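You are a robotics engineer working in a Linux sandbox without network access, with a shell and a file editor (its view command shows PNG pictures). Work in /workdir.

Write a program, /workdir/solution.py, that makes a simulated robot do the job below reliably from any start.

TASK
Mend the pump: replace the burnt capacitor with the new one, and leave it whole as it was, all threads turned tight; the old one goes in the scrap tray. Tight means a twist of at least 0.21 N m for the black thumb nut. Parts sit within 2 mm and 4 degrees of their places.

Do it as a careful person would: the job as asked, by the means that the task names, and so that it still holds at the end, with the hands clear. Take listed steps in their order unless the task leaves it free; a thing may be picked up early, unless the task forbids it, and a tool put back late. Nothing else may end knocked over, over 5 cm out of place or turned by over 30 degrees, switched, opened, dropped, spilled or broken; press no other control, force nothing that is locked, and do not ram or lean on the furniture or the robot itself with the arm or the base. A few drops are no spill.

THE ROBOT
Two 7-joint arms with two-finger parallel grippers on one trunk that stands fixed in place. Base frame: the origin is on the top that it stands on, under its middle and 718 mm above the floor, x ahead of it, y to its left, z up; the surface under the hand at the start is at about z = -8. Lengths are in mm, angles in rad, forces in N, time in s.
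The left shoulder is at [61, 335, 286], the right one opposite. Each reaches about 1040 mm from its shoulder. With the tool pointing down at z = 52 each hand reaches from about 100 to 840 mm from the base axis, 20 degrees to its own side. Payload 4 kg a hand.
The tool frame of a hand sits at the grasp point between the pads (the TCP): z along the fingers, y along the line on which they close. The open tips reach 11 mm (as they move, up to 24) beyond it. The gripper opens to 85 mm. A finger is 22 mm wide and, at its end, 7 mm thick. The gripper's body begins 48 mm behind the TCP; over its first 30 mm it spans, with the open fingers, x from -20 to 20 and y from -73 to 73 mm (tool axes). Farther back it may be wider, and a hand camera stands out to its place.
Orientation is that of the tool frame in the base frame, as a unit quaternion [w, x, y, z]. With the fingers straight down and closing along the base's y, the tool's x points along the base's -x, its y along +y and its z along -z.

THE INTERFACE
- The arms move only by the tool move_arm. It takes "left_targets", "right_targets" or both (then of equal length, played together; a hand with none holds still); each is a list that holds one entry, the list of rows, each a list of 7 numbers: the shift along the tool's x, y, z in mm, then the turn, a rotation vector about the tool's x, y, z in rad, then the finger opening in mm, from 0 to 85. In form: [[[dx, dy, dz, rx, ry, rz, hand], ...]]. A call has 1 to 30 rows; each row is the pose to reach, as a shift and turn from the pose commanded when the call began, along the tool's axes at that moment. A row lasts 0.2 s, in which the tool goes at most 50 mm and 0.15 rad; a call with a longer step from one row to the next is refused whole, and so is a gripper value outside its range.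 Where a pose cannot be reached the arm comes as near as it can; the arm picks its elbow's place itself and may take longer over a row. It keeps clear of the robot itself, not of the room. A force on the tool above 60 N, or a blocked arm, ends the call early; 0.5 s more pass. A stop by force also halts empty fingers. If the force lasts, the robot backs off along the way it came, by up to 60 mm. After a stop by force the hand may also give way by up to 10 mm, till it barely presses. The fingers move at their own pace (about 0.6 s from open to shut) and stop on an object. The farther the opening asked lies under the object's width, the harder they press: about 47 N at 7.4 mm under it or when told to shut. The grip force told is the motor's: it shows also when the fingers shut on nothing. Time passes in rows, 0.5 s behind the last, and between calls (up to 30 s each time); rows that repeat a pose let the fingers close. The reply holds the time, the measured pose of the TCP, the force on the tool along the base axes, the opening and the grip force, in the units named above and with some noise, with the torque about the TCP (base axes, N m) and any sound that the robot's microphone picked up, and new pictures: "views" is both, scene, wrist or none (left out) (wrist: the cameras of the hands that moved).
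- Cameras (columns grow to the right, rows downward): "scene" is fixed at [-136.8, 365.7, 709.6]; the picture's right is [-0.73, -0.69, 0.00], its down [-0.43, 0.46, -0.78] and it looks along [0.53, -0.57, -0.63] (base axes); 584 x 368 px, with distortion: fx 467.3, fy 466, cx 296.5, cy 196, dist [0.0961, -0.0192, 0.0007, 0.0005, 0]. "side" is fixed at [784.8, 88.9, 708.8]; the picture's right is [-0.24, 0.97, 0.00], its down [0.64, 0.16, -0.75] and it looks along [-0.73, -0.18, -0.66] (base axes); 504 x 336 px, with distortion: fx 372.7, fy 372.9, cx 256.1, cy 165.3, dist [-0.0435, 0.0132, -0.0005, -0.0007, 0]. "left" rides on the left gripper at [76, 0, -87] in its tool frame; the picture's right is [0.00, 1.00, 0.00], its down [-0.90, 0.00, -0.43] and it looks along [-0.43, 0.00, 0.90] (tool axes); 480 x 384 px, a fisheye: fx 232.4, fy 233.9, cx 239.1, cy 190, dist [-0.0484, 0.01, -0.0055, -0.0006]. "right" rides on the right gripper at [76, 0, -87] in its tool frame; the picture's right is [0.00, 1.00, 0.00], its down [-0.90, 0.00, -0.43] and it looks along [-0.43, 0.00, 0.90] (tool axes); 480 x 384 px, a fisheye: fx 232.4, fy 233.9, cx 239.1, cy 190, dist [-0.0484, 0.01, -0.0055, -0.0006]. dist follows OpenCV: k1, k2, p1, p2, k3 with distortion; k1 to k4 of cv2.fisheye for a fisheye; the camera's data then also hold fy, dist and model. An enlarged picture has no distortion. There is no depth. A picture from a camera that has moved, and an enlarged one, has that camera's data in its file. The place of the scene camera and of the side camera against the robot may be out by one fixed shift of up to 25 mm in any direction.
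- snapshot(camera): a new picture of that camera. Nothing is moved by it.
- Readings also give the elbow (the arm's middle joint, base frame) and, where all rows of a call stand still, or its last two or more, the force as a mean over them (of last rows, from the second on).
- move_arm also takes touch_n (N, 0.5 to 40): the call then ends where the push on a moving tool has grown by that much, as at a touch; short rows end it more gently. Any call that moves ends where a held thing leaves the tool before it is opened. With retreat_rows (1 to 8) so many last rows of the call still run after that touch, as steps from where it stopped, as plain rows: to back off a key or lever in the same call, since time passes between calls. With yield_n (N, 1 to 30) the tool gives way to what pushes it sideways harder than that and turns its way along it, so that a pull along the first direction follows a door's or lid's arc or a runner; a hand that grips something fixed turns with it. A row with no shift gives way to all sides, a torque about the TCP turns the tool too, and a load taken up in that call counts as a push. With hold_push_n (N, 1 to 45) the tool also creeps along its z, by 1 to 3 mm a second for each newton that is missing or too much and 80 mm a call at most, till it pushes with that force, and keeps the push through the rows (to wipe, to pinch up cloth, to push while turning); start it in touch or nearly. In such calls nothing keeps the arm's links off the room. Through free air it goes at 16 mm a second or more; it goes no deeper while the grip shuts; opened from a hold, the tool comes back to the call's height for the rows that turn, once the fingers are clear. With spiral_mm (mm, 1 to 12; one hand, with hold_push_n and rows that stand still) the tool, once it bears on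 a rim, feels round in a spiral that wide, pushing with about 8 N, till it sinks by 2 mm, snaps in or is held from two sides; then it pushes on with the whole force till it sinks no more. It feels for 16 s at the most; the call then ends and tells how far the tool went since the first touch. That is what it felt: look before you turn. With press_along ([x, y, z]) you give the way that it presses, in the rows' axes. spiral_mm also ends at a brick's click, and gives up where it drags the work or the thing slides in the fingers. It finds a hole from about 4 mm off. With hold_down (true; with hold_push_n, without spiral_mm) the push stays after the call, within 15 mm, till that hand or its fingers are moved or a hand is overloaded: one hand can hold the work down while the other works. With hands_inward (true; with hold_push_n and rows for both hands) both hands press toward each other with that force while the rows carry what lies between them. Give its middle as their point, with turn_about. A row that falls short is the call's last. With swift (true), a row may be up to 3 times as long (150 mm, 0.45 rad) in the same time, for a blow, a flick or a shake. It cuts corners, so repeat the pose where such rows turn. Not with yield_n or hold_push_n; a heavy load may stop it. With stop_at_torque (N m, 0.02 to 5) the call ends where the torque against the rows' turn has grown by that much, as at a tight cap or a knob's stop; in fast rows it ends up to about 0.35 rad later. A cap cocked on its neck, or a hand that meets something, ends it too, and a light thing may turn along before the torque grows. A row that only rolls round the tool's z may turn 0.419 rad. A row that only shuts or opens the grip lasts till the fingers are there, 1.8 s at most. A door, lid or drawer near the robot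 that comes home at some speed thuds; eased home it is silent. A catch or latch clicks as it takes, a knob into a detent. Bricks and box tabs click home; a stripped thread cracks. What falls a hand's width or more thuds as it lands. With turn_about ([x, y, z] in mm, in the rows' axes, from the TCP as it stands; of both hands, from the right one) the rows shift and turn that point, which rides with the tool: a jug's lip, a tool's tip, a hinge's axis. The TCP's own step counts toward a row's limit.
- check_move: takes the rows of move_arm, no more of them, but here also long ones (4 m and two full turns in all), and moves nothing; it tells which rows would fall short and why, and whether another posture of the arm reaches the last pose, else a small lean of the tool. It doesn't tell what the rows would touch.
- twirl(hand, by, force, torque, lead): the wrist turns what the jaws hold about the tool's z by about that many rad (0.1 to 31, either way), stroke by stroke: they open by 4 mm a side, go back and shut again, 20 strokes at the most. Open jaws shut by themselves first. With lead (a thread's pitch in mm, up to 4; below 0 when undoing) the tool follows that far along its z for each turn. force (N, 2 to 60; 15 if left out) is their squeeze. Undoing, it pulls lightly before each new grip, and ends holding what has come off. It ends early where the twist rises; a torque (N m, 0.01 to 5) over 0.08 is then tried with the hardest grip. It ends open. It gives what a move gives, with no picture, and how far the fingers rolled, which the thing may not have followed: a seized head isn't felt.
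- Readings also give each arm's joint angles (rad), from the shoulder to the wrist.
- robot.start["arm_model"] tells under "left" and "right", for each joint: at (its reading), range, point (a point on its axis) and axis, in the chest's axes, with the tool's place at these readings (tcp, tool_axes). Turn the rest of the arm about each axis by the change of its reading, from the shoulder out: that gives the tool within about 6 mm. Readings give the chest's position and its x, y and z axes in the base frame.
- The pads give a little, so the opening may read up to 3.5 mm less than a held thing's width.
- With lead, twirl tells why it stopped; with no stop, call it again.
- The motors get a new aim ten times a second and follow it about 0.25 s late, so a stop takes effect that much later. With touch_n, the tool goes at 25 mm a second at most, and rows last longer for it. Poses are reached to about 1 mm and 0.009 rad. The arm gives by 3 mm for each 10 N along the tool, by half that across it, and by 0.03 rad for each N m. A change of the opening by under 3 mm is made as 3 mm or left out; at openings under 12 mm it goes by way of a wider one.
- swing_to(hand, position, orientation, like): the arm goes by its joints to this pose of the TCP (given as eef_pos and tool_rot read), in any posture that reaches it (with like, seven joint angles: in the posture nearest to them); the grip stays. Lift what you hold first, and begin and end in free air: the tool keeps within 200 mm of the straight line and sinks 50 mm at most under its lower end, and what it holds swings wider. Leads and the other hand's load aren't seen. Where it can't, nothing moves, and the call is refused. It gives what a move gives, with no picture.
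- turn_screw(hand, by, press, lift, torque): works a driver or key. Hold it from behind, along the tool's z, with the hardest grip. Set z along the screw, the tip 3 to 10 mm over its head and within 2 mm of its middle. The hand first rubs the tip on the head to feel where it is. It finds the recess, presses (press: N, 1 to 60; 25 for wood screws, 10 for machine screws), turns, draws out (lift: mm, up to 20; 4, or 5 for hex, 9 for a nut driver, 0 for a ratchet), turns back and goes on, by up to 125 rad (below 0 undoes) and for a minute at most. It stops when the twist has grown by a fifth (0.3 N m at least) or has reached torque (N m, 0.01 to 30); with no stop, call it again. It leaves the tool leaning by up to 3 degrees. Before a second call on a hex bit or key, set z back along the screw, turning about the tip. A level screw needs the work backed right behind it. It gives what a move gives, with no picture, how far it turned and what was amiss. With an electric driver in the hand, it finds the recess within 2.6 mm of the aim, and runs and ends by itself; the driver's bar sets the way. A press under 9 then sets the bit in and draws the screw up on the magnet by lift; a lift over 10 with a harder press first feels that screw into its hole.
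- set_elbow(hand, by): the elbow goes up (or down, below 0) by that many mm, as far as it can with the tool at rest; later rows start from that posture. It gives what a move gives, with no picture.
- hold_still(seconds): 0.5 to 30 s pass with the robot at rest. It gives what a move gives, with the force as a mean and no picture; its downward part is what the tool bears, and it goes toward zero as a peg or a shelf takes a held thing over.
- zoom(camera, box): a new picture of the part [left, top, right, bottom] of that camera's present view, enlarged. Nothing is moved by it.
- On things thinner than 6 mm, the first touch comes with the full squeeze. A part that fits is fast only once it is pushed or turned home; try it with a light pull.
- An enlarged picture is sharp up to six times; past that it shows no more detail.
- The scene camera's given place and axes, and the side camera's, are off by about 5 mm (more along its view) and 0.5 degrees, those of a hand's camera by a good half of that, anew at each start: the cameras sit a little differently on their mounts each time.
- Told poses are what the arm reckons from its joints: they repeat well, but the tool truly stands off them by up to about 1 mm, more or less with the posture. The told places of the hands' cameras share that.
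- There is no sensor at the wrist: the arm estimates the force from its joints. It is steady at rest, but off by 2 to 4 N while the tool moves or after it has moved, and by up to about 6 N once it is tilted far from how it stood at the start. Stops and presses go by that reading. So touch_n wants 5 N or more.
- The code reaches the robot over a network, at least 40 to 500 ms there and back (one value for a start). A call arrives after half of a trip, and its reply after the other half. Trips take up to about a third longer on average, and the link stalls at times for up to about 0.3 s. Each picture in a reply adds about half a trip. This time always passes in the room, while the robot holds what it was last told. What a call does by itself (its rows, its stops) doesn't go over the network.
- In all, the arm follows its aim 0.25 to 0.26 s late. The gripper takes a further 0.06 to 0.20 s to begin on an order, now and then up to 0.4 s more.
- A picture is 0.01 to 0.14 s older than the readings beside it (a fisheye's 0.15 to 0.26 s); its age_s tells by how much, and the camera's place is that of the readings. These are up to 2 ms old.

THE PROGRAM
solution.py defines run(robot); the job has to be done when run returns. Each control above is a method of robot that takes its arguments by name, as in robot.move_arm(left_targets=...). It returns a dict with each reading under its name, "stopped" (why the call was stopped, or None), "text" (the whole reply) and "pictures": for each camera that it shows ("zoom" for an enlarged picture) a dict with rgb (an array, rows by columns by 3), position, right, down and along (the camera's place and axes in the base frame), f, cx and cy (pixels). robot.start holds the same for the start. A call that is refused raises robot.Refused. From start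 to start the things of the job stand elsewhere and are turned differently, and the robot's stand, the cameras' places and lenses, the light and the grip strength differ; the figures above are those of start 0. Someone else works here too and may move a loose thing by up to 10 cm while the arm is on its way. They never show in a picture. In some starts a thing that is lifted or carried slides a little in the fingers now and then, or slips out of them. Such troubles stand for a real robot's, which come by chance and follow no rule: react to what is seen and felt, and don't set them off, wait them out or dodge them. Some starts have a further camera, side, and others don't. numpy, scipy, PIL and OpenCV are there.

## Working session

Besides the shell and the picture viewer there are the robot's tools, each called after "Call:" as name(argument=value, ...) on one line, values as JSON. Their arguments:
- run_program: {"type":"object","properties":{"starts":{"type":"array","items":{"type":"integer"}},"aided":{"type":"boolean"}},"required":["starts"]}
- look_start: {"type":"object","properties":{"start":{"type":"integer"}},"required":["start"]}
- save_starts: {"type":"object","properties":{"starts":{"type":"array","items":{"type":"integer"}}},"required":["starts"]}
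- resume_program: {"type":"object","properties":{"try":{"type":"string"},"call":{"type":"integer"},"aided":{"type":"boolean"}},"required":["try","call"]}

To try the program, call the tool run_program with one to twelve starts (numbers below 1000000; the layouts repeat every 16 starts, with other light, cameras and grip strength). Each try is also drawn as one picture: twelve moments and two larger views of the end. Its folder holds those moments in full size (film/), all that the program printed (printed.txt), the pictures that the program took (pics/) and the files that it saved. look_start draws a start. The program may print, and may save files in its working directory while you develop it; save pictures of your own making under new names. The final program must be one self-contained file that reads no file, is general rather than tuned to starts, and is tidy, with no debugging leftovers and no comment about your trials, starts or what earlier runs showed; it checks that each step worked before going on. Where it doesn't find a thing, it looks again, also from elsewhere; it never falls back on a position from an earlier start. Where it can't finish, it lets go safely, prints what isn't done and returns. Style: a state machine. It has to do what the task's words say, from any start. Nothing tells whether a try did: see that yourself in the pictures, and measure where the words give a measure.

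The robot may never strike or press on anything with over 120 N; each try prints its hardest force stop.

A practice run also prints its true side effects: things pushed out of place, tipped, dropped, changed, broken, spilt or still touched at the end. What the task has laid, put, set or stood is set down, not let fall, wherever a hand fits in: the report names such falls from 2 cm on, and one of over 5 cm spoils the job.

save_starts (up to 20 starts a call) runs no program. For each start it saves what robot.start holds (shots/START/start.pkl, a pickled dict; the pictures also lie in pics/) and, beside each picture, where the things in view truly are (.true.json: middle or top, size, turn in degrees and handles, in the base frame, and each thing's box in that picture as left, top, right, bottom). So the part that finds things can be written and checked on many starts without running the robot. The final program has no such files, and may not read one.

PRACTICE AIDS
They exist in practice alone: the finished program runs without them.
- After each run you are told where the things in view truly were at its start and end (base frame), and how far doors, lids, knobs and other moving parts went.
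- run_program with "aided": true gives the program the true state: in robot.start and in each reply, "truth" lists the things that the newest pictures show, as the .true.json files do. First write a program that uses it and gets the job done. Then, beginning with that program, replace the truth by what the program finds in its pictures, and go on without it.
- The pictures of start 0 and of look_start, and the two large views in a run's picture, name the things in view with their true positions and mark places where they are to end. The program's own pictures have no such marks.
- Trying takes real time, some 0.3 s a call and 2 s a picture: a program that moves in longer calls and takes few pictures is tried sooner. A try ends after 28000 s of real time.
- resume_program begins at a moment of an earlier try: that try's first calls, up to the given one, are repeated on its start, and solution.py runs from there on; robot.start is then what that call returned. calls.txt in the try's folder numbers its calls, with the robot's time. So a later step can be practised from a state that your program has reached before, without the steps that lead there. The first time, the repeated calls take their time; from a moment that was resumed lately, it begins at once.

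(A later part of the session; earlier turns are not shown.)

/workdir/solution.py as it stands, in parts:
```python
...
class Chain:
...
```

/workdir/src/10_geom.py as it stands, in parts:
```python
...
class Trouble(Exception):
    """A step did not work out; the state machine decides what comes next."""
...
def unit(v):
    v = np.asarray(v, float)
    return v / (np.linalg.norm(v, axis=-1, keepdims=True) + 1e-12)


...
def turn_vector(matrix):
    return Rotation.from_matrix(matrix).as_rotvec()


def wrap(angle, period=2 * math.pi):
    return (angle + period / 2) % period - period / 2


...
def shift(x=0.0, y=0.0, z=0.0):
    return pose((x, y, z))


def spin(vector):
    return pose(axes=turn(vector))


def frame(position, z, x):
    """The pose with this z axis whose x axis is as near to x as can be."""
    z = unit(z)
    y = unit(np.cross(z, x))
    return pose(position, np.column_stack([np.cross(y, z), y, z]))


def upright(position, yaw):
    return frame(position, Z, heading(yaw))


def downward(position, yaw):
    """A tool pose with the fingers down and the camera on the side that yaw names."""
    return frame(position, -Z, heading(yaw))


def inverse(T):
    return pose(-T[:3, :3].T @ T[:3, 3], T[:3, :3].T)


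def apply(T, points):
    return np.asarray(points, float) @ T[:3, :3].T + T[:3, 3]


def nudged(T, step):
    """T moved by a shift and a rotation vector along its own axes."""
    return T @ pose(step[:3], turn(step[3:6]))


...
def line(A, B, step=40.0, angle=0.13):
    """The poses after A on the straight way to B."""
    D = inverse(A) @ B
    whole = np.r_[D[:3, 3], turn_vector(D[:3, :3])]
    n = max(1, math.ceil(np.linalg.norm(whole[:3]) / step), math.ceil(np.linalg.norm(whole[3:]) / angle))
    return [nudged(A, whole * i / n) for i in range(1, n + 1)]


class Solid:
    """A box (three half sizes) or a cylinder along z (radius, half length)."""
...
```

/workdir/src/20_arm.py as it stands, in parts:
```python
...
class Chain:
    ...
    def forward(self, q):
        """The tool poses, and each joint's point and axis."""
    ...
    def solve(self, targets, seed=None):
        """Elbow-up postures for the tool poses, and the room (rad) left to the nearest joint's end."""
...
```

```bash
cd /workdir/src; cat > 30_motion.py <<'EOF'

# ---------------------------------------------------------------- moving

class Rig:
    """The robot with its latest readings, its two arms and what is known to stand in their way."""

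    def __init__(self, robot):
        self.robot, self.readings = robot, dict(robot.start)
        self.table = 0.0
        self.solids = {}
        chest = pose(robot.start["chest position"], np.array(robot.start["chest axes"]).T)
        self.arms = [Arm(self, name, Chain(robot.start["arm_model"][name], chest)) for name in HANDS]
        self.arms[0].other, self.arms[1].other = self.arms[1], self.arms[0]

    def call(self, control, **arguments):
        reply = getattr(self.robot, control)(**arguments)
        self.readings.update(reply)
        return reply


class Arm:
    def __init__(self, rig, name, chain):
        self.rig, self.name, self.chain, self.other = rig, name, chain, None
        self.side = 1 if name == "left" else -1
        self.opening = min(85.0, self.width)
        self.load = np.zeros((0, 4))
        self.aim = self.pose
        self.eye = Eye(self, rig.readings["pictures"][name])

    def reading(self, what):
        return np.array(self.rig.readings[f"{self.name}_{what}"], float)

    @property
    def pose(self):
        return pose(self.reading("eef_pos"), Rotation.from_quat(np.roll(self.reading("tool_rot"), -1)).as_matrix())

    @property
    def joints(self):
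        return self.reading("joint angles")

    @property
    def width(self):
        return float(self.reading("grip_width"))

    def balls(self):
        centres, radii, _ = self.chain.balls(self.joints, self.width, self.load)
        return centres[0], radii

    def clearance(self, q, opening=None, ignore=(), other=True):
        """For each posture, the least distance to the things on the table and to the rest of the robot.

        The robot's own parts count 15 mm nearer than they are. With other=False the other arm is taken
        to be out of the way but for its column; other may also give that arm's balls."""
        centres, radii, n = self.chain.balls(q, self.width if opening is None else opening, self.load)
        hand, links = centres[:, :n], centres[:, :n + 14]
        gaps = [solid.distance(hand) - radii[:n]
                for name, solids in self.rig.solids.items() if name not in ignore for solid in solids]
        if "table" not in ignore:
            gaps.append(hand[..., 2] - radii[:n] - self.rig.table)
        gaps += [solid.distance(links) - radii[:n + 14] - 15 for solid in MAST]
        if isinstance(other, bool):
            other = [part[0 if other else -6:] for part in self.other.balls()]
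        gaps.append(ball_gaps(links, radii[:n + 14], *other) - 15)
        gaps.append(ball_gaps(hand, radii[:n], centres[:, n + 9:], radii[n + 9:]) - 15)
        return np.min([g.min(1) for g in gaps], axis=0)

    def play(self, poses, opening=None, **options):
        """Runs through the poses, and tells why the robot stopped, if it did."""
        if opening is not None:
            self.opening = float(np.clip(opening, 0, 85))
        for first in range(0, len(poses), 30):
            part = poses[first:first + 30]
            steps = [inverse(self.aim) @ T for T in part]
            rows = [[*map(float, D[:3, 3]), *map(float, turn_vector(D[:3, :3])), self.opening] for D in steps]
            reply = self.rig.call("move_arm", **{f"{self.name}_targets": [rows]}, **options)
            short = "out of reach" in reply["text"]
            self.aim = self.pose if reply["stopped"] or short or "hold_push_n" in options else part[-1]
            if reply["stopped"] or short:
                return reply["stopped"] or "out of reach"
        return None

    def go(self, T, opening=None, step=40.0, within=None):
        """Straight to the pose; with within (mm), corrected until it reads that near."""
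        stop = self.play(line(self.aim, T, step), opening)
        for _ in range(3 if within else 0):
            distance, angle = gap(self.pose, T)
            if stop or distance + 60 * angle < within + 0.15:
                break
            self.aim = self.pose
            stop = self.play(line(self.aim, T, step) + [T])
        if stop:
            raise Trouble(f"the {self.name} arm stopped short: {stop}")

    def grip(self, opening):
        self.play([self.aim], opening)

    def route(self, goal, opening, ignore=()):
        """Postures from here to the goal posture that keep clear of everything, or None."""
        here = self.joints
        ends = self.chain.forward([here, goal])[0]
        end_gaps = self.clearance(np.array([here, goal]), opening, ignore)
        middles = [None, (400, 0, 400), (330, 330 * self.side, 420), (430, -120 * self.side, 330)]
        for middle in middles:
            for height in (None, 150, 290, 380):
                stops = [here, goal]
                if height:
                    raised = [shift(z=max(25, height + self.rig.table - T[2, 3])) @ T for T in ends]
                    q, room = self.chain.solve(raised, np.array(stops))
                    if room.min() < -0.05:
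                        continue
                    stops[1:1] = q
                if middle:
                    q = self.chain.solve(downward(middle, 0))[0][0]
                    q[6] = (here[6] + goal[6]) / 2
                    stops.insert(len(stops) // 2, q)
                path = np.vstack([np.linspace(a, b, 2 + int(np.abs(b - a).max() / 0.02))[1:]
                                  for a, b in zip(stops, stops[1:])])
                places = self.chain.forward(path)[0][:, :3, 3]
                wanted = np.minimum(20, np.min([g - 3 + 0.12 * np.linalg.norm(places - T[:3, 3], axis=1)
                                                for g, T in zip(end_gaps, ends)], axis=0))
                if np.all(self.clearance(path, opening, ignore) >= wanted):
                    return path
        return None

    def travel(self, T, opening=None, within=None, ignore=()):
        """Round the obstacles to the pose, arriving with the elbow up."""
        goal, room = self.chain.solve(T)
        path = self.route(goal[0], max(self.width, opening or 0), ignore) if room[0] > 0 else None
        if path is None:
            raise Trouble(f"the {self.name} arm has no free way")
        poses, along = [self.aim], list(self.chain.forward(path)[0][:-1]) + [T]
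        for now, ahead in zip(along, along[1:]):
            distance, angle = gap(poses[-1], ahead)
            if distance > 47 or angle > 0.14:
                poses.append(now)
        stop = self.play(poses[1:] + [T], opening)
        if stop:
            raise Trouble(f"the {self.name} arm stopped on its way: {stop}")
        if within:
            self.go(T, within=within)


def ball_gaps(centres, radii, others, other_radii):
    """For each ball of each posture, the gap to the nearest of the other balls."""
    square = ((centres ** 2).sum(-1)[..., None] + (others ** 2).sum(-1)[..., None, :]
              - 2 * centres @ np.swapaxes(others, -1, -2))
    return (np.sqrt(np.maximum(square, 0)) - other_radii).min(-1) - radii

EOF
cat > 40_eye.py <<'EOF'

# ---------------------------------------------------------------- cameras

class View:
    """A picture of a hand camera. Its pose is the told one, put right by the eye's calibration."""

    def __init__(self, picture, eye):
        self.rgb, self.eye, self.tool = picture["rgb"], eye, eye.arm.pose
        self.told = frame(picture["position"], picture["along"], picture["right"])
        self.focal = np.array([picture["f"], picture.get("fy", picture["f"])])
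        self.centre = np.array([picture["cx"], picture["cy"]])
        self.bend = picture["dist"] if picture.get("model") == "fisheye" else None

    @property
    def pose(self):
        return nudged(self.told, self.eye.correction)

    def project(self, points, camera=None):
        p = apply(inverse(self.pose if camera is None else camera), points)
        if self.bend is None:
            return self.centre + self.focal * p[..., :2] / np.maximum(p[..., 2:], 1e-3)
        off = np.hypot(p[..., :1], p[..., 1:2]) + 1e-9
        angle = np.minimum(np.arctan2(off, p[..., 2:]), 1.4)
        return self.centre + self.focal * p[..., :2] / off * angle * np.polyval([*self.bend[::-1], 1], angle ** 2)

    def rays(self, pixels):
        p = (np.asarray(pixels, float) - self.centre) / self.focal
        if self.bend is not None:
            bent = angle = np.linalg.norm(p, axis=-1, keepdims=True) + 1e-9
            for _ in range(6):
                angle = bent / np.polyval([*self.bend[::-1], 1], angle ** 2)
            p = p / bent * np.tan(angle)
        return unit(np.concatenate([p, np.ones_like(p[..., :1])], -1)) @ self.pose[:3, :3].T

    def at_height(self, pixels, z):
        rays, origin = self.rays(pixels), self.pose[:3, 3]
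        return origin + rays * (z - origin[2]) / rays[..., 2:]


class Eye:
    def __init__(self, arm, picture):
        self.arm, self.correction = arm, np.zeros(6)
        self.first = View(picture, self)
        self.mount = inverse(arm.pose) @ self.first.told

    def look(self):
        return View(self.arm.rig.call("snapshot", camera=self.arm.name)["pictures"][self.arm.name], self)

    def zoom(self, point, radius):
        """An enlarged picture of the ball of that radius round the point."""
        camera = nudged(self.arm.pose @ self.mount, self.correction)
        middle = self.first.project(point, camera)
        half = np.clip(self.first.focal[0] * radius / np.linalg.norm(point - camera[:3, 3]), 25, 130)
        size = np.array(self.first.rgb.shape[1::-1])
        middle = np.clip(middle, half, size - half)
        box = [int(round(v)) for v in (*(middle - half), *(middle + half))]
        return View(self.arm.rig.call("zoom", camera=self.arm.name, box=box)["pictures"]["zoom"], self)

EOF
cd ..; cat > dev.py <<'EOF'

# ---- development only
import pickle, time, os
np.set_printoptions(precision=2, suppress=True, linewidth=220)
TRUTH = {}
def _note(r):
    t = r.get('truth')
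    if t:
        for a in (t['things'] if isinstance(t, dict) else t):
            if 'centre' in a: TRUTH[a['name']] = a
_call = Rig.call
_count = [0]
def _logged(self, control, **k):
    t0 = time.time(); c0 = self.readings['clock']
    try:
        r = _call(self, control, **k)
    except Exception as e:
        print('  REFUSED', control, e); raise
    _note(r); _count[0] += 1
    h = k.get('hand') or ('left' if 'left_targets' in k else 'right' if 'right_targets' in k else None)
    R = self.readings
    opts = {a: b for a, b in k.items() if 'targets' not in a and a not in ('hand', 'position', 'orientation', 'like')}
    if h and control != 'check_move':
        n = len(k.get(h + '_targets', [[]])[0])
        extra = [l for l in r['text'].split('\n') if not (l.startswith(('left_', 'right_', 'chest', 'clock')) or 'joints allow' in l)]
        print(f"  #{_count[0]} {control} {h} n={n} {opts or ''} t={R['clock']} p={R[h+'_eef_pos']} q={np.round(R[h+'_joint angles'],2).tolist()} F={R[h+'_wrist_force']} M={R[h+'_moment']} w={R[h+'_grip_width']}/{R[h+'_finger_force']} {' | '.join(extra)}")
    elif control == 'check_move':
        print(f"  #{_count[0]} check_move {h}", r['text'].replace('\n', ' | '))
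    return r
Rig.call = _logged
def keep(name, v, **more):
    cv2.imwrite(name + '.png', v.rgb[:, :, ::-1])
    d = {k: x for k, x in v.__dict__.items() if k in ('tool', 'told', 'focal', 'centre', 'bend')}
    d.update(hand=v.eye.arm.name, correction=v.eye.correction.copy(), mount=v.eye.mount, width=v.eye.arm.width, joints=v.eye.arm.joints,
             other_tool=v.eye.arm.other.pose, other_joints=v.eye.arm.other.joints, other_width=v.eye.arm.other.width, truth=dict(TRUTH), **more)
    pickle.dump(d, open(name + '.pkl', 'wb'))
    return v
def truth_solids(rig):
    t = TRUTH['blue water pump']; s = t['size'][0] / 223; z = t['foot_top_z'][0]
    rig.table = z
    P = upright([*TRUTH['black thumb nut']['centre'][:2], z], math.radians(t['yaw']))
    rig.solids['pump'] = [Solid(P @ shift(-10 * s, 0, 62 * s), 113 * s, 55 * s, 62 * s)]
    rig.solids['cover'] = [Solid(P @ shift(-23.5 * s, 0, 160 * s), 48 * s, 28 * s, 41 * s)]
    if 'water pump leaflet' in TRUTH:
        t = TRUTH['water pump leaflet']; L = upright(t['centre'], math.radians(t['yaw']))
        rig.solids['leaflet'] = [Solid(L @ spin([math.atan2(t['size'][2], t['size'][1]), 0, 0]), t['size'][0] / 2, math.hypot(*t['size'][1:]) / 2, 5)]
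    return P, s
EOF
cat > e5.py <<'EOF'
def run(robot):
    print(time.ctime())
    _note(robot.start); rig = Rig(robot); P, s = truth_solids(rig)
    for a in rig.arms: keep('s0' + a.name, a.eye.first)
    for k, (x, y, yaw) in enumerate([(215, 170, math.pi), (300, 200, 0)]):
        for a in sorted(rig.arms, key=lambda a: a.side * a.pose[1, 3]):
            try:
                T = downward([x, y * a.side, 420], yaw)
                print('plan', a.name, a.chain.solve(T))
                a.travel(T)
                keep(f's{k+1}' + a.name, a.eye.look())
            except Trouble as e: print('TROUBLE', e)
    top = apply(P, [-23.5 * s, 0, 183 * s])
    for a in rig.arms:
      try:
        a.other.travel(downward([300, 520 * a.other.side, 450], -0.8 * a.other.side + 0.7*a.other.side))
        base = downward(top + [0, 0, 60], 0); j = a.chain.solve(base)[0][0, 6]
        sgn = a.chain.solve(base @ spin([0, 0, 0.1]))[0][0, 6] - j
        sgn = np.sign(wrap(sgn))
        views = [base @ spin([0, 0, sgn * (w - j)]) @ shift(z=-h) @ spin([tx, ty, 0]) for w, h, tx, ty in
                 [(-2.4, 0, 0, 0), (-0.8, 0, 0, 0), (0.8, 0, 0, 0), (2.4, 0, 0, 0), (1.6, 100, 0, 0), (1.2, 15, 0.4, 0), (0.8, 15, -0.4, 0), (0, 15, 0, -0.4)]]
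        for k, T in enumerate(views):
            q, room = a.chain.solve(T); c = a.clearance(q)
            print('view', a.name, k, q, room, c)
            if room[0] < 0.1 or c[0] < 0: continue
            try:
                a.travel(T)
                keep(f'c{k}' + a.name, a.eye.zoom(top, 60 * s))
            except Trouble as e: print('TROUBLE', e)
      except Trouble as e: print('TROUBLE', e)
    print(time.ctime())
EOF
cat src/[1-4]*.py dev.py e5.py > solution.py
```

```text
(no output)
```

Call:
run_program(starts=[0,3,4,6,8,11], aided=true)

```text
start 0: the program ran to its end; ended at 75 s after 42 calls; force stops 0; side effects: none; picture: runs/008_start0/film.png
truly, at the start (base frame, mm): blue water pump middle [286.0, -41.0, 83.0], turned -76.0 degrees; grey terminal cover middle [283.0, -29.0, 136.0], turned -76.0 degrees; new capacitor middle [275.0, 95.0, 6.0], turned -91.0 degrees; black thumb nut middle [288.0, -51.0, 176.0], turned -62.0 degrees; scrap tray top [355.0, -207.0, -4.0], turned -81.0 degrees; water pump leaflet middle [505.0, -13.0, 118.0], turned -79.0 degrees; spares block middle [243.0, 149.0, 2.0], turned -90.0 degrees; scrap tray middle [355.0, -207.0, 5.0], turned -81.0 degrees
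truly, at the end (base frame, mm): blue water pump middle [286.0, -41.0, 83.0], turned -76.0 degrees; grey terminal cover middle [283.0, -29.0, 136.0], turned -76.0 degrees; new capacitor middle [275.0, 95.0, 6.0], turned -91.0 degrees; black thumb nut middle [288.0, -51.0, 176.0], turned -62.0 degrees; scrap tray top [355.0, -207.0, -4.0], turned -81.0 degrees; water pump leaflet middle [505.0, -13.0, 118.0], turned -79.0 degrees; spares block middle [243.0, 149.0, 2.0], turned -90.0 degrees; scrap tray middle [355.0, -207.0, 5.0], turned -81.0 degrees
=[-0.6, -0.5, 1.5] M=[0.16, -0.11, 0.01] w=85.1/0.2 
view left 6 [[ 0.85  0.56  0.    1.39 -0.22  1.53  1.01]] [0.52] [30.03]
  #22 move_arm left n=8  t=40.3 p=[282.3, -29.9, 240.3] q=[0.44, 0.68, -0.73, 1.37, 0.13, 1.51, 0.67] F=[0.9, 1.1, 0.6] M=[-0.18, 0.03, -0.01] w=85.1/0.1 
view left 7 [[1.01 0.62 0.   1.28 0.   1.64 0.  ]] [0.4] [47.35]
  #24 move_arm left n=8  t=43.0 p=[282.6, -29.4, 240.6] q=[0.79, 0.66, -0.42, 1.27, 0.19, 1.66, -0.19] F=[1.7, 0.9, -0.2] M=[-0.27, 0.06, -0.06] w=85.1/0.0 
  #26 move_arm left n=17  t=47.6 p=[299.5, 519.9, 450.6] q=[-0.54, -0.01, 0.14, 1.41, 0.0, 1.74, 0.78] F=[0.2, -1.2, -1.1] M=[0.09, 0.13, -0.12] w=85.1/0.0 
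view right 0 [[ 0.93  0.25  0.    1.85  0.    1.04 -2.4 ]] [0.65] [36.24]
  #27 move_arm right n=14  t=52.3 p=[283.1, -30.3, 226.0] q=[1.52, 0.28, 0.75, 1.87, -0.22, 1.07, -2.15] F=[0.2, 1.5, -1.3] M=[-0.06, 0.01, 0.07] w=85.1/0.0 
view right 1 [[ 0.93  0.25  0.    1.85  0.    1.04 -0.8 ]] [0.94] [32.01]
  #29 move_arm right n=14  t=56.2 p=[283.0, -29.9, 225.6] q=[1.27, 0.25, 0.43, 1.87, -0.12, 1.05, -0.67] F=[0.3, 0.4, 2.5] M=[0.21, 0.01, -0.09] w=85.1/0.1 
view right 2 [[0.93 0.25 0.   1.85 0.   1.04 0.8 ]] [0.94] [36.56]
  #31 move_arm right n=13  t=59.9 p=[283.3, -29.6, 225.0] q=[1.05, 0.25, 0.15, 1.86, -0.04, 1.04, 0.85] F=[0.4, -0.1, -0.7] M=[0.15, 0.04, -0.05] w=85.1/0.0 
view right 3 [[0.93 0.25 0.   1.85 0.   1.04 2.4 ]] [0.65] [32.01]
  #33 move_arm right n=13  t=63.6 p=[283.0, -29.2, 225.2] q=[0.84, 0.25, -0.11, 1.85, 0.04, 1.04, 2.37] F=[0.3, 1.4, -2.0] M=[-0.06, 0.06, -0.06] w=85.1/0.0 
view right 4 [[0.93 0.16 0.   1.62 0.   1.36 1.6 ]] [0.68] [132.06]
  #35 move_arm right n=7  t=66.1 p=[282.6, -29.7, 325.9] q=[0.91, 0.16, -0.03, 1.62, 0.0, 1.36, 1.6] F=[2.3, 1.1, -0.2] M=[-0.11, 0.28, -0.02] w=85.1/0.0 
view right 5 [[ 0.84  0.5   0.    1.5  -0.11  1.53  1.31]] [0.51] [30.82]
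  #37 move_arm right n=5  t=68.4 p=[283.3, -29.3, 240.3] q=[0.89, 0.5, 0.08, 1.5, -0.14, 1.54, 1.35] F=[1.6, 0.1, -1.1] M=[-0.09, 0.1, 0.0] w=85.1/0.1 
view right 6 [[1.21 0.1  0.   2.08 0.48 0.82 0.21]] [0.72] [31.86]
  #39 move_arm right n=8  t=71.1 p=[282.5, -28.5, 240.6] q=[1.36, 0.1, 0.16, 2.08, 0.46, 0.81, 0.24] F=[0.9, 0.6, -1.3] M=[-0.02, 0.04, -0.21] w=85.1/0.1 
view right 7 [[ 0.93  0.51  0.    1.47  0.    1.56 -0.  ]] [0.49] [44.79]
  #41 move_arm right n=9  t=74.7 p=[282.4, -29.8, 240.3] q=[1.13, 0.52, 0.31, 1.48, -0.11, 1.56, 0.13] F=[0.9, 1.4, -0.7] M=[-0.06, 0.07, -0.16] w=85.1/0.1 
Mon Jan  4 03:57:44 2027

start 3: the program ran to its end; ended at 85 s after 42 calls; force stops 0; side effects: none; picture: runs/008_start3/film.png
truly, at the start (base frame, mm): blue water pump middle [125.0, -3.0, 89.0], turned -104.0 degrees; grey terminal cover middle [128.0, 10.0, 145.0], turned -104.0 degrees; new capacitor middle [282.0, 221.0, 11.0], turned 134.0 degrees; black thumb nut middle [123.0, -13.0, 185.0], turned 63.0 degrees; scrap tray top [183.0, -240.0, -2.0], turned -73.0 degrees; water pump leaflet middle [468.0, -89.0, 117.0], turned -102.0 degrees; spares block middle [263.0, 165.0, 4.0], turned -92.0 degrees; scrap tray middle [183.0, -240.0, 7.0], turned -73.0 degrees
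truly, at the end (base frame, mm): blue water pump middle [125.0, -3.0, 89.0], turned -104.0 degrees; grey terminal cover middle [128.0, 10.0, 145.0], turned -104.0 degrees; new capacitor middle [282.0, 221.0, 11.0], turned 134.0 degrees; black thumb nut middle [123.0, -13.0, 185.0], turned 63.0 degrees; scrap tray top [183.0, -240.0, -2.0], turned -73.0 degrees; spares block middle [263.0, 165.0, 4.0], turned -92.0 degrees; scrap tray middle [183.0, -240.0, 7.0], turned -73.0 degrees; water pump leaflet middle [468.0, -89.0, 117.0], turned -102.0 degrees
8, 0.2] F=[-0.1, -0.9, 2.2] M=[0.32, 0.12, 0.07] w=85.2/0.1 
view left 6 [[ 1.16  0.35  0.    1.7  -0.21  1.44  1.07]] [0.61] [29.53]
  #22 move_arm left n=18  t=48.1 p=[128.2, 10.1, 250.5] q=[0.37, 0.78, -1.41, 1.68, 0.39, 1.49, 0.3] F=[2.1, -1.1, -1.9] M=[0.08, 0.36, 0.04] w=85.2/0.0 
view left 7 [[ 1.36  0.4   0.    1.62 -0.    1.52  0.  ]] [0.52] [45.33]
  #24 move_arm left n=8  t=51.3 p=[128.6, 9.6, 250.9] q=[0.74, 0.61, -1.0, 1.59, 0.35, 1.6, -0.45] F=[0.7, -1.1, -2.4] M=[0.21, 0.12, -0.02] w=85.2/0.1 
  #26 move_arm left n=18  t=56.5 p=[299.4, 519.5, 451.0] q=[-1.12, 0.0, -0.44, 1.4, 0.0, 1.74, 0.78] F=[1.5, -0.9, -0.6] M=[0.06, 0.13, 0.01] w=85.2/0.1 
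view right 0 [[ 1.37  0.17  0.    1.91 -0.    1.06 -2.4 ]] [0.65] [31.15]
  #27 move_arm right n=16  t=60.7 p=[128.7, 9.8, 236.0] q=[1.58, 0.17, 0.25, 1.92, -0.04, 1.06, -2.35] F=[-0.8, 1.3, 0.4] M=[-0.05, -0.13, -0.06] w=85.2/0.1 
view right 1 [[ 1.37  0.17  0.    1.91 -0.    1.06 -0.8 ]] [0.96] [31.16]
  #29 move_arm right n=13  t=65.5 p=[128.5, 9.5, 235.5] q=[1.37, 0.18, 0.0, 1.91, 0.0, 1.06, -0.8] F=[-2.6, 0.2, 0.4] M=[0.0, -0.32, -0.07] w=85.2/0.1 
view right 2 [[ 1.37  0.17  0.    1.91 -0.    1.06  0.8 ]] [0.96] [31.15]
  #31 move_arm right n=12  t=69.4 p=[129.0, 9.2, 236.3] q=[1.21, 0.18, -0.18, 1.91, 0.04, 1.06, 0.76] F=[0.4, 2.3, 1.1] M=[-0.23, 0.06, -0.19] w=85.2/0.0 
view right 3 [[ 1.37  0.17  0.    1.91 -0.    1.06  2.4 ]] [0.65] [31.27]
  #33 move_arm right n=12  t=73.2 p=[128.7, 9.4, 236.3] q=[1.04, 0.2, -0.39, 1.9, 0.09, 1.06, 2.31] F=[-1.8, 2.2, -0.4] M=[-0.26, -0.38, -0.05] w=85.2/0.1 
view right 4 [[1.37 0.09 0.   1.67 0.   1.38 1.6 ]] [0.66] [74.45]
  #35 move_arm right n=6  t=75.9 p=[128.3, 9.3, 336.6] q=[1.09, 0.1, -0.32, 1.66, 0.04, 1.38, 1.56] F=[-1.8, 0.6, 1.8] M=[-0.03, -0.22, -0.11] w=85.2/0.1 
view right 5 [[ 1.27  0.43  0.    1.57 -0.11  1.52  1.32]] [0.52] [28.71]
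  #37 move_arm right n=5  t=78.3 p=[128.3, 9.5, 250.7] q=[1.14, 0.44, -0.2, 1.57, -0.04, 1.52, 1.24] F=[-0.6, 0.0, 0.9] M=[0.04, -0.05, 0.07] w=85.2/0.0 
view right 6 [[1.68 0.02 0.   2.12 0.47 0.86 0.2 ]] [0.76] [28.71]
  #39 move_arm right n=8  t=81.3 p=[128.0, 9.7, 251.2] q=[1.5, 0.03, -0.19, 2.11, 0.48, 0.87, 0.2] F=[-1.2, 1.3, -2.4] M=[0.04, -0.38, -0.2] w=85.2/0.1 
view right 7 [[1.37 0.44 0.   1.55 0.   1.55 0.  ]] [0.5] [47.18]
  #41 move_arm right n=9  t=84.6 p=[128.5, 9.6, 251.0] q=[1.35, 0.44, -0.02, 1.55, 0.01, 1.55, -0.0] F=[-2.1, 0.7, 0.2] M=[0.08, -0.32, 0.03] w=85.2/0.1 
Mon Jan  4 03:58:11 2027

start 4: the program ran to its end; ended at 65 s after 25 calls; force stops 0; side effects: none; picture: runs/008_start4/film.png
truly, at the start (base frame, mm): blue water pump middle [204.0, 372.0, 95.0], turned 72.0 degrees; grey terminal cover middle [199.0, 359.0, 156.0], turned 72.0 degrees; new capacitor middle [16.0, 66.0, 6.0], turned 69.0 degrees; black thumb nut middle [207.0, 384.0, 200.0], turned 72.0 degrees; scrap tray top [118.0, 634.0, -6.0], turned 63.0 degrees
truly, at the end (base frame, mm): blue water pump middle [204.0, 372.0, 95.0], turned 72.0 degrees; grey terminal cover middle [199.0, 359.0, 156.0], turned 72.0 degrees; new capacitor middle [16.0, 66.0, 6.0], turned 69.0 degrees; black thumb nut middle [207.0, 384.0, 200.0], turned 72.0 degrees; scrap tray top [118.0, 634.0, -6.0], turned 63.0 degrees
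1, 1.74, 0.76] F=[-0.5, 0.2, 1.0] M=[0.07, 0.04, -0.02] w=85.1/0.0 
view left 0 [[-0.22 -0.36  0.    2.32 -0.    1.18 -2.4 ]] [0.41] [23.46]
  #11 move_arm left n=20  t=36.9 p=[199.1, 359.6, 249.3] q=[-0.77, -0.38, -0.32, 2.32, -0.13, 1.2, -2.11] F=[-2.2, -1.4, -1.7] M=[0.28, -0.31, -0.09] w=85.1/0.0 
view left 1 [[-0.22 -0.36  0.    2.32 -0.    1.18 -0.8 ]] [0.41] [23.92]
  #13 move_arm left n=16  t=41.6 p=[199.3, 359.6, 249.7] q=[-0.2, -0.36, 0.0, 2.32, 0.0, 1.18, -0.81] F=[-1.7, 2.2, -0.9] M=[-0.38, -0.3, -0.09] w=85.1/0.1 
view left 2 [[-0.22 -0.36  0.    2.32 -0.    1.18  0.8 ]] [0.41] [28.71]
  #15 move_arm left n=12  t=45.5 p=[199.5, 359.6, 249.3] q=[0.33, -0.4, 0.33, 2.33, 0.14, 1.19, 0.51] F=[-1.7, 0.8, 0.0] M=[-0.11, -0.48, -0.22] w=85.1/0.0 
view left 3 [[-0.22 -0.36  0.    2.32 -0.    1.18  2.4 ]] [0.41] [26.79]
  #17 move_arm left n=17  t=50.6 p=[199.1, 359.9, 249.8] q=[1.0, -0.58, 0.62, 2.34, 0.34, 1.3, 1.63] F=[-2.0, 0.7, 0.0] M=[0.01, -0.33, -0.1] w=85.1/0.0 
view left 4 [[-0.22 -0.42  0.    2.03 -0.    1.54  1.6 ]] [0.51] [39.91]
  #19 move_arm left n=21  t=56.3 p=[199.0, 360.0, 349.4] q=[0.7, -0.53, 0.42, 2.04, 0.2, 1.59, 1.05] F=[-1.3, -0.7, -0.9] M=[0.05, -0.16, 0.07] w=85.1/0.0 
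view left 5 [[ 0.74 -0.64  0.    2.45  0.41  1.26  0.13]] [0.17] [-6.61]
view left 6 [[-0.57 -0.07  0.    2.16 -0.16  1.42  1.21]] [0.62] [27.]
  #21 move_arm left n=7  t=59.3 p=[199.2, 359.8, 264.5] q=[0.47, -0.17, 0.92, 2.18, -0.08, 1.4, 1.03] F=[-2.3, 0.3, -0.7] M=[0.05, -0.11, 0.11] w=85.1/0.1 
view left 7 [[-0.22 -0.02  0.    2.12 -0.    1.45 -0.  ]] [0.59] [42.21]
  #23 move_arm left n=7  t=62.3 p=[199.0, 360.2, 264.1] q=[0.43, -0.05, 0.63, 2.13, 0.02, 1.44, -0.04] F=[-1.8, 1.1, -1.8] M=[0.03, -0.19, 0.15] w=85.1/0.0 
  #25 move_arm left n=7  t=65.2 p=[299.3, 520.0, 450.8] q=[0.24, -0.04, 0.87, 1.43, 0.03, 1.74, 0.74] F=[-1.4, -1.1, -0.6] M=[0.29, -0.27, 0.0] w=85.1/0.1 
view right 0 [[ 1.37  1.18  0.    0.04 -0.    1.92 -2.4 ]] [-1.] [6.76]
view right 1 [[ 1.37  1.18  0.    0.04 -0.    1.92 -0.8 ]] [-1.] [3.3]
view right 2 [[ 1.37  1.18  0.    0.04 -0.    1.92  0.8 ]] [-1.] [2.31]
view right 3 [[ 1.37  1.18  0.    0.04 -0.    1.92  2.4 ]] [-1.] [-15.62]
view right 4 [[ 1.37  1.02  0.    0.14 -0.    1.97  1.6 ]] [-1.] [-37.32]
view right 5 [[ 1.32  1.2   0.    0.14 -0.09  2.18  1.23]] [-1.] [-16.02]
view right 6 [[1.51 0.83 0.   0.81 0.33 1.26 0.6 ]] [0.56] [-44.24]
view right 7 [[1.37 1.2  0.   0.14 0.   2.19 0.  ]] [-1.] [7.58]
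Mon Jan  4 03:57:27 2027

start 6: the program ran to its end; ended at 72 s after 42 calls; force stops 0; side effects: none; picture: runs/008_start6/film.png
truly, at the start (base frame, mm): blue water pump middle [149.0, 31.0, 91.0], turned -105.0 degrees; grey terminal cover middle [152.0, 43.0, 149.0], turned -105.0 degrees; new capacitor middle [373.0, 149.0, 8.0], turned 146.0 degrees; black thumb nut middle [146.0, 20.0, 190.0], turned -10.0 degrees; scrap tray top [243.0, -222.0, -4.0], turned -73.0 degrees; water pump leaflet middle [453.0, -42.0, 122.0], turned -100.0 degrees; scrap tray middle [243.0, -222.0, 5.0], turned -73.0 degrees; spares block middle [277.0, 188.0, 3.0], turned -112.0 degrees
truly, at the end (base frame, mm): blue water pump middle [149.0, 31.0, 91.0], turned -105.0 degrees; grey terminal cover middle [152.0, 43.0, 149.0], turned -105.0 degrees; new capacitor middle [373.0, 149.0, 8.0], turned 146.0 degrees; black thumb nut middle [146.0, 20.0, 190.0], turned -10.0 degrees; scrap tray top [243.0, -222.0, -4.0], turned -73.0 degrees; spares block middle [277.0, 188.0, 3.0], turned -112.0 degrees; water pump leaflet middle [453.0, -42.0, 122.0], turned -100.0 degrees; scrap tray middle [243.0, -222.0, 5.0], turned -73.0 degrees
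1.1, 1.0, 0.8] M=[0.07, 0.04, 0.19] w=85.2/0.1 
view left 6 [[ 1.04  0.29  0.    1.78 -0.21  1.43  1.08]] [0.62] [29.28]
  #22 move_arm left n=8  t=38.2 p=[152.0, 43.7, 255.9] q=[0.53, 0.37, -0.69, 1.76, -0.03, 1.4, 0.84] F=[-1.5, -0.7, 1.6] M=[-0.04, -0.32, -0.06] w=85.2/0.1 
view left 7 [[1.26 0.34 0.   1.7  0.   1.5  0.  ]] [0.54] [43.99]
  #24 move_arm left n=7  t=40.6 p=[152.1, 43.3, 256.1] q=[0.91, 0.38, -0.47, 1.68, 0.12, 1.51, -0.17] F=[-1.0, -0.5, 0.3] M=[0.05, -0.28, -0.09] w=85.2/0.1 
  #26 move_arm left n=16  t=45.6 p=[299.7, 519.7, 450.1] q=[-0.35, -0.02, 0.31, 1.42, 0.01, 1.74, 0.76] F=[-0.4, -0.5, 2.1] M=[0.15, -0.07, -0.02] w=85.2/0.2 
view right 0 [[ 1.33  0.25  0.    1.79 -0.    1.1  -2.4 ]] [0.65] [30.59]
  #27 move_arm right n=17  t=50.5 p=[153.2, 43.3, 241.2] q=[1.15, 0.26, -0.21, 1.79, 0.06, 1.1, -2.46] F=[1.2, -0.4, 0.9] M=[0.07, 0.24, 0.16] w=85.2/0.1 
view right 1 [[ 1.33  0.25  0.    1.79 -0.    1.1  -0.8 ]] [0.94] [30.59]
  #29 move_arm right n=12  t=53.9 p=[153.3, 43.6, 241.1] q=[0.93, 0.3, -0.5, 1.78, 0.16, 1.11, -0.96] F=[-0.8, 0.6, 0.1] M=[0.0, -0.03, 0.2] w=85.2/0.1 
view right 2 [[ 1.33  0.25  0.    1.79 -0.    1.1   0.8 ]] [0.94] [30.59]
  #31 move_arm right n=13  t=58.3 p=[152.3, 43.4, 241.1] q=[0.69, 0.37, -0.85, 1.77, 0.3, 1.14, 0.48] F=[1.6, 0.0, -0.2] M=[-0.1, 0.37, 0.1] w=85.2/0.0 
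view right 3 [[ 1.33  0.25  0.    1.79 -0.    1.1   2.4 ]] [0.65] [30.61]
  #33 move_arm right n=12  t=61.7 p=[151.9, 43.2, 241.1] q=[0.48, 0.55, -1.27, 1.77, 0.56, 1.25, 1.82] F=[0.3, -0.4, 1.2] M=[0.2, 0.07, 0.05] w=85.2/0.1 
view right 4 [[ 1.33  0.18  0.    1.55 -0.    1.41  1.6 ]] [0.63] [108.39]
  #35 move_arm right n=7  t=64.1 p=[151.9, 43.4, 341.5] q=[0.55, 0.34, -1.08, 1.52, 0.3, 1.46, 1.28] F=[0.0, -0.4, -0.6] M=[0.23, 0.04, 0.16] w=85.2/0.1 
view right 5 [[ 1.24  0.51  0.    1.43 -0.11  1.59  1.31]] [0.45] [28.14]
  #37 move_arm right n=5  t=66.1 p=[152.2, 42.9, 255.6] q=[0.76, 0.66, -0.86, 1.41, 0.25, 1.61, 0.92] F=[0.5, 0.0, 1.3] M=[0.01, 0.02, 0.25] w=85.2/0.0 
view right 6 [[1.6  0.1  0.   2.02 0.46 0.87 0.25]] [0.77] [28.14]
  #39 move_arm right n=8  t=68.8 p=[152.3, 43.0, 255.8] q=[0.96, 0.15, -0.73, 2.0, 0.59, 0.93, 0.12] F=[0.3, -1.3, 0.9] M=[0.27, 0.09, 0.1] w=85.2/0.0 
view right 7 [[ 1.33  0.52  0.    1.4  -0.    1.62  0.  ]] [0.43] [46.39]
  #41 move_arm right n=9  t=71.6 p=[152.7, 43.6, 255.9] q=[1.01, 0.59, -0.55, 1.39, 0.21, 1.64, -0.23] F=[1.0, -1.1, 0.1] M=[0.32, 0.06, 0.14] w=85.2/0.0 
Mon Jan  4 03:57:39 2027

start 8: the program ran to its end; ended at 68 s after 42 calls; force stops 0; side effects: none; picture: runs/008_start8/film.png
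truly, at the start (base frame, mm): blue water pump middle [131.0, 16.0, 97.0], turned 87.0 degrees; grey terminal cover middle [130.0, 3.0, 155.0], turned 87.0 degrees; new capacitor middle [-9.0, -88.0, 14.0], turned -93.0 degrees; black thumb nut middle [132.0, 28.0, 196.0], turned -95.0 degrees; scrap tray top [15.0, 203.0, 2.0], turned 90.0 degrees
truly, at the end (base frame, mm): blue water pump middle [131.0, 16.0, 97.0], turned 87.0 degrees; grey terminal cover middle [130.0, 3.0, 155.0], turned 87.0 degrees; new capacitor middle [-9.0, -88.0, 14.0], turned -93.0 degrees; black thumb nut middle [132.0, 28.0, 196.0], turned -95.0 degrees; scrap tray top [15.0, 203.0, 2.0], turned 90.0 degrees; spares block middle [41.0, -193.0, 9.0], turned 124.0 degrees; scrap tray middle [15.0, 203.0, 11.0], turned 90.0 degrees; water pump leaflet middle [-210.0, 4.0, 125.0], turned 91.0 degrees
3] M=[-0.39, 0.27, -0.3] w=85.2/0.1 
view left 6 [[ 1.16  0.35  0.    1.66 -0.21  1.47  1.06]] [0.57] [28.22]
  #22 move_arm left n=8  t=35.6 p=[131.1, 3.6, 261.6] q=[0.64, 0.45, -0.74, 1.65, 0.02, 1.44, 0.76] F=[2.6, 2.4, 2.6] M=[-0.61, 0.17, 0.18] w=85.2/0.1 
view left 7 [[ 1.35  0.41  0.    1.58  0.    1.56 -0.  ]] [0.48] [45.55]
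  #24 move_arm left n=7  t=37.9 p=[130.8, 3.7, 262.3] q=[1.03, 0.46, -0.48, 1.56, 0.14, 1.58, -0.19] F=[1.3, 2.9, 0.9] M=[-0.48, 0.08, -0.09] w=85.2/0.1 
  #26 move_arm left n=17  t=42.8 p=[300.6, 520.0, 449.4] q=[-0.36, -0.02, 0.3, 1.42, 0.0, 1.74, 0.77] F=[0.1, 2.2, -0.2] M=[-0.33, -0.06, -0.01] w=85.2/0.2 
view right 0 [[ 1.36  0.15  0.    1.9  -0.    1.09 -2.4 ]] [0.65] [31.09]
  #27 move_arm right n=16  t=47.5 p=[131.6, 4.6, 246.8] q=[1.45, 0.15, 0.11, 1.9, -0.02, 1.09, -2.38] F=[1.9, -1.2, -1.3] M=[0.12, 0.25, 0.13] w=85.2/0.0 
view right 1 [[ 1.36  0.15  0.    1.9  -0.    1.09 -0.8 ]] [0.95] [30.59]
  #29 move_arm right n=14  t=51.8 p=[130.8, 3.7, 247.0] q=[1.27, 0.15, -0.1, 1.9, 0.02, 1.09, -0.82] F=[-0.3, 0.7, -0.8] M=[-0.09, 0.11, 0.05] w=85.2/0.0 
view right 2 [[ 1.36  0.15  0.    1.9  -0.    1.09  0.8 ]] [0.95] [30.82]
  #31 move_arm right n=12  t=55.0 p=[130.8, 3.6, 247.0] q=[1.13, 0.16, -0.26, 1.9, 0.05, 1.09, 0.74] F=[1.2, 2.9, -0.4] M=[-0.54, 0.19, -0.14] w=85.2/0.0 
view right 3 [[ 1.36  0.15  0.    1.9  -0.    1.09  2.4 ]] [0.65] [30.59]
  #33 move_arm right n=12  t=58.1 p=[130.3, 4.0, 246.7] q=[0.98, 0.18, -0.45, 1.89, 0.09, 1.09, 2.31] F=[1.7, -0.7, -0.6] M=[-0.08, 0.35, -0.06] w=85.2/0.1 
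view right 4 [[ 1.36  0.07  0.    1.65 -0.    1.41  1.6 ]] [0.63] [78.54]
  #35 move_arm right n=6  t=60.1 p=[131.0, 4.1, 346.5] q=[1.02, 0.09, -0.38, 1.65, 0.03, 1.41, 1.56] F=[0.5, 2.7, -0.8] M=[-0.54, 0.08, -0.07] w=85.2/0.0 
view right 5 [[ 1.26  0.41  0.    1.57 -0.11  1.55  1.32]] [0.49] [28.14]
  #37 move_arm right n=5  t=61.9 p=[131.1, 4.2, 261.1] q=[1.08, 0.43, -0.26, 1.56, -0.03, 1.54, 1.22] F=[0.7, 0.2, 0.5] M=[0.02, 0.13, 0.07] w=85.2/0.0 
view right 6 [[ 1.68 -0.    0.    2.11  0.46  0.9   0.22]] [0.8] [28.14]
  #39 move_arm right n=8  t=64.9 p=[131.7, 4.0, 261.0] q=[1.4, 0.0, -0.27, 2.1, 0.46, 0.89, 0.22] F=[0.2, 1.2, -2.4] M=[-0.24, -0.18, 0.07] w=85.2/0.0 
view right 7 [[ 1.36  0.42  0.    1.55 -0.    1.57  0.  ]] [0.47] [46.01]
  #41 move_arm right n=9  t=68.2 p=[130.7, 3.7, 262.2] q=[1.29, 0.43, -0.1, 1.55, 0.03, 1.57, -0.04] F=[-0.9, -0.3, 2.0] M=[0.19, -0.07, -0.08] w=85.2/0.1 
Mon Jan  4 03:57:39 2027

start 11: the program ran to its end; ended at 89 s after 43 calls; force stops 0; side effects: none; picture: runs/008_start11/film.png
truly, at the start (base frame, mm): blue water pump middle [194.0, -153.0, 94.0], turned -13.0 degrees; grey terminal cover middle [181.0, -150.0, 149.0], turned -13.0 degrees; new capacitor middle [303.0, 78.0, 13.0], turned -19.0 degrees; black thumb nut middle [204.0, -156.0, 188.0], turned -13.0 degrees; scrap tray top [314.0, -347.0, 2.0], turned -62.0 degrees; water pump leaflet middle [483.0, -113.0, 126.0], turned -77.0 degrees
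truly, at the end (base frame, mm): blue water pump middle [194.0, -153.0, 94.0], turned -13.0 degrees; grey terminal cover middle [181.0, -150.0, 149.0], turned -13.0 degrees; new capacitor middle [303.0, 78.0, 13.0], turned -19.0 degrees; black thumb nut middle [204.0, -156.0, 188.0], turned -13.0 degrees; scrap tray top [314.0, -347.0, 2.0], turned -62.0 degrees; scrap tray middle [314.0, -347.0, 10.0], turned -62.0 degrees; water pump leaflet middle [483.0, -113.0, 126.0], turned -77.0 degrees; spares block middle [243.0, 101.0, 9.0], turned -107.0 degrees
t 6 [[ 1.18  0.73  0.    1.04 -0.23  1.7   0.95]] [0.34] [28.79]
  #23 move_arm left n=8  t=53.8 p=[181.6, -150.6, 254.6] q=[0.86, 0.85, -0.78, 1.02, 0.23, 1.7, 0.61] F=[-0.1, 1.8, -0.5] M=[-0.35, 0.05, 0.14] w=85.2/0.0 
view left 7 [[ 1.32  0.81  0.    0.88  0.    1.85 -0.  ]] [0.19] [44.02]
  #25 move_arm left n=7  t=56.4 p=[181.7, -151.6, 254.5] q=[1.15, 0.86, -0.47, 0.86, 0.27, 1.88, -0.18] F=[-0.8, 0.0, 0.7] M=[-0.38, -0.17, 0.1] w=85.2/0.0 
  #27 move_arm left n=21  t=62.6 p=[301.2, 520.3, 449.0] q=[-0.61, -0.01, 0.06, 1.42, -0.0, 1.74, 0.78] F=[0.4, 0.4, -0.5] M=[-0.15, 0.2, -0.03] w=85.2/0.1 
view right 0 [[ 0.97 -0.14  0.    2.22  0.    1.06 -2.4 ]] [0.62] [31.23]
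  #28 move_arm right n=12  t=66.2 p=[181.3, -151.5, 239.0] q=[-0.41, -0.32, -1.03, 2.2, -0.3, 1.14, -1.89] F=[-1.2, 1.0, 1.9] M=[-0.31, -0.13, -0.31] w=85.2/0.1 
view right 1 [[ 0.97 -0.14  0.    2.22  0.    1.06 -0.8 ]] [0.62] [33.23]
  #30 move_arm right n=12  t=69.9 p=[181.6, -150.8, 239.4] q=[0.14, -0.16, -0.7, 2.2, -0.12, 1.07, -0.6] F=[-1.3, 1.7, 1.3] M=[-0.4, -0.07, -0.08] w=85.2/0.1 
view right 2 [[ 0.97 -0.14  0.    2.22  0.    1.06  0.8 ]] [0.62] [31.23]
  #32 move_arm right n=12  t=73.6 p=[181.6, -151.2, 239.9] q=[0.42, -0.14, -0.47, 2.21, -0.08, 1.07, 0.93] F=[0.1, 0.4, 0.5] M=[0.0, 0.01, -0.23] w=85.2/0.1 
view right 3 [[ 0.97 -0.14  0.    2.22  0.    1.06  2.4 ]] [0.62] [32.78]
  #34 move_arm right n=13  t=77.5 p=[181.4, -151.4, 239.9] q=[0.64, -0.14, -0.28, 2.21, -0.04, 1.06, 2.47] F=[-0.3, 1.3, 0.4] M=[-0.35, 0.12, -0.02] w=85.2/0.0 
view right 4 [[ 0.97 -0.23  0.    1.95  0.    1.42  1.6 ]] [0.62] [97.03]
  #36 move_arm right n=7  t=80.2 p=[181.3, -150.6, 339.7] q=[0.51, -0.23, -0.34, 1.94, -0.08, 1.43, 1.75] F=[-0.9, -0.5, -0.2] M=[0.01, 0.02, -0.09] w=85.2/0.1 
view right 5 [[ 0.84  0.15  0.    1.97 -0.09  1.42  1.36]] [0.62] [28.79]
  #38 move_arm right n=5  t=82.5 p=[181.0, -151.3, 254.5] q=[0.52, 0.17, -0.37, 1.96, -0.05, 1.41, 1.3] F=[-1.0, 0.6, -0.2] M=[0.01, -0.06, 0.06] w=85.2/0.1 
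view right 6 [[ 1.54 -0.29  0.    2.36  0.46  1.03 -0.  ]] [0.35] [28.79]
  #40 move_arm right n=8  t=85.4 p=[181.3, -151.5, 254.9] q=[0.72, -0.36, -0.53, 2.34, 0.21, 0.92, 0.41] F=[0.7, 0.7, 1.3] M=[-0.1, 0.16, -0.03] w=85.2/0.2 
view right 7 [[ 0.97  0.16  0.    1.95  0.    1.43 -0.  ]] [0.61] [44.02]
  #42 move_arm right n=9  t=88.4 p=[181.1, -150.5, 254.7] q=[0.6, 0.19, -0.43, 1.94, 0.05, 1.43, -0.09] F=[-0.8, 1.4, -0.3] M=[-0.21, 0.21, -0.09] w=85.2/0.0 
Mon Jan  4 03:58:13 2027
```

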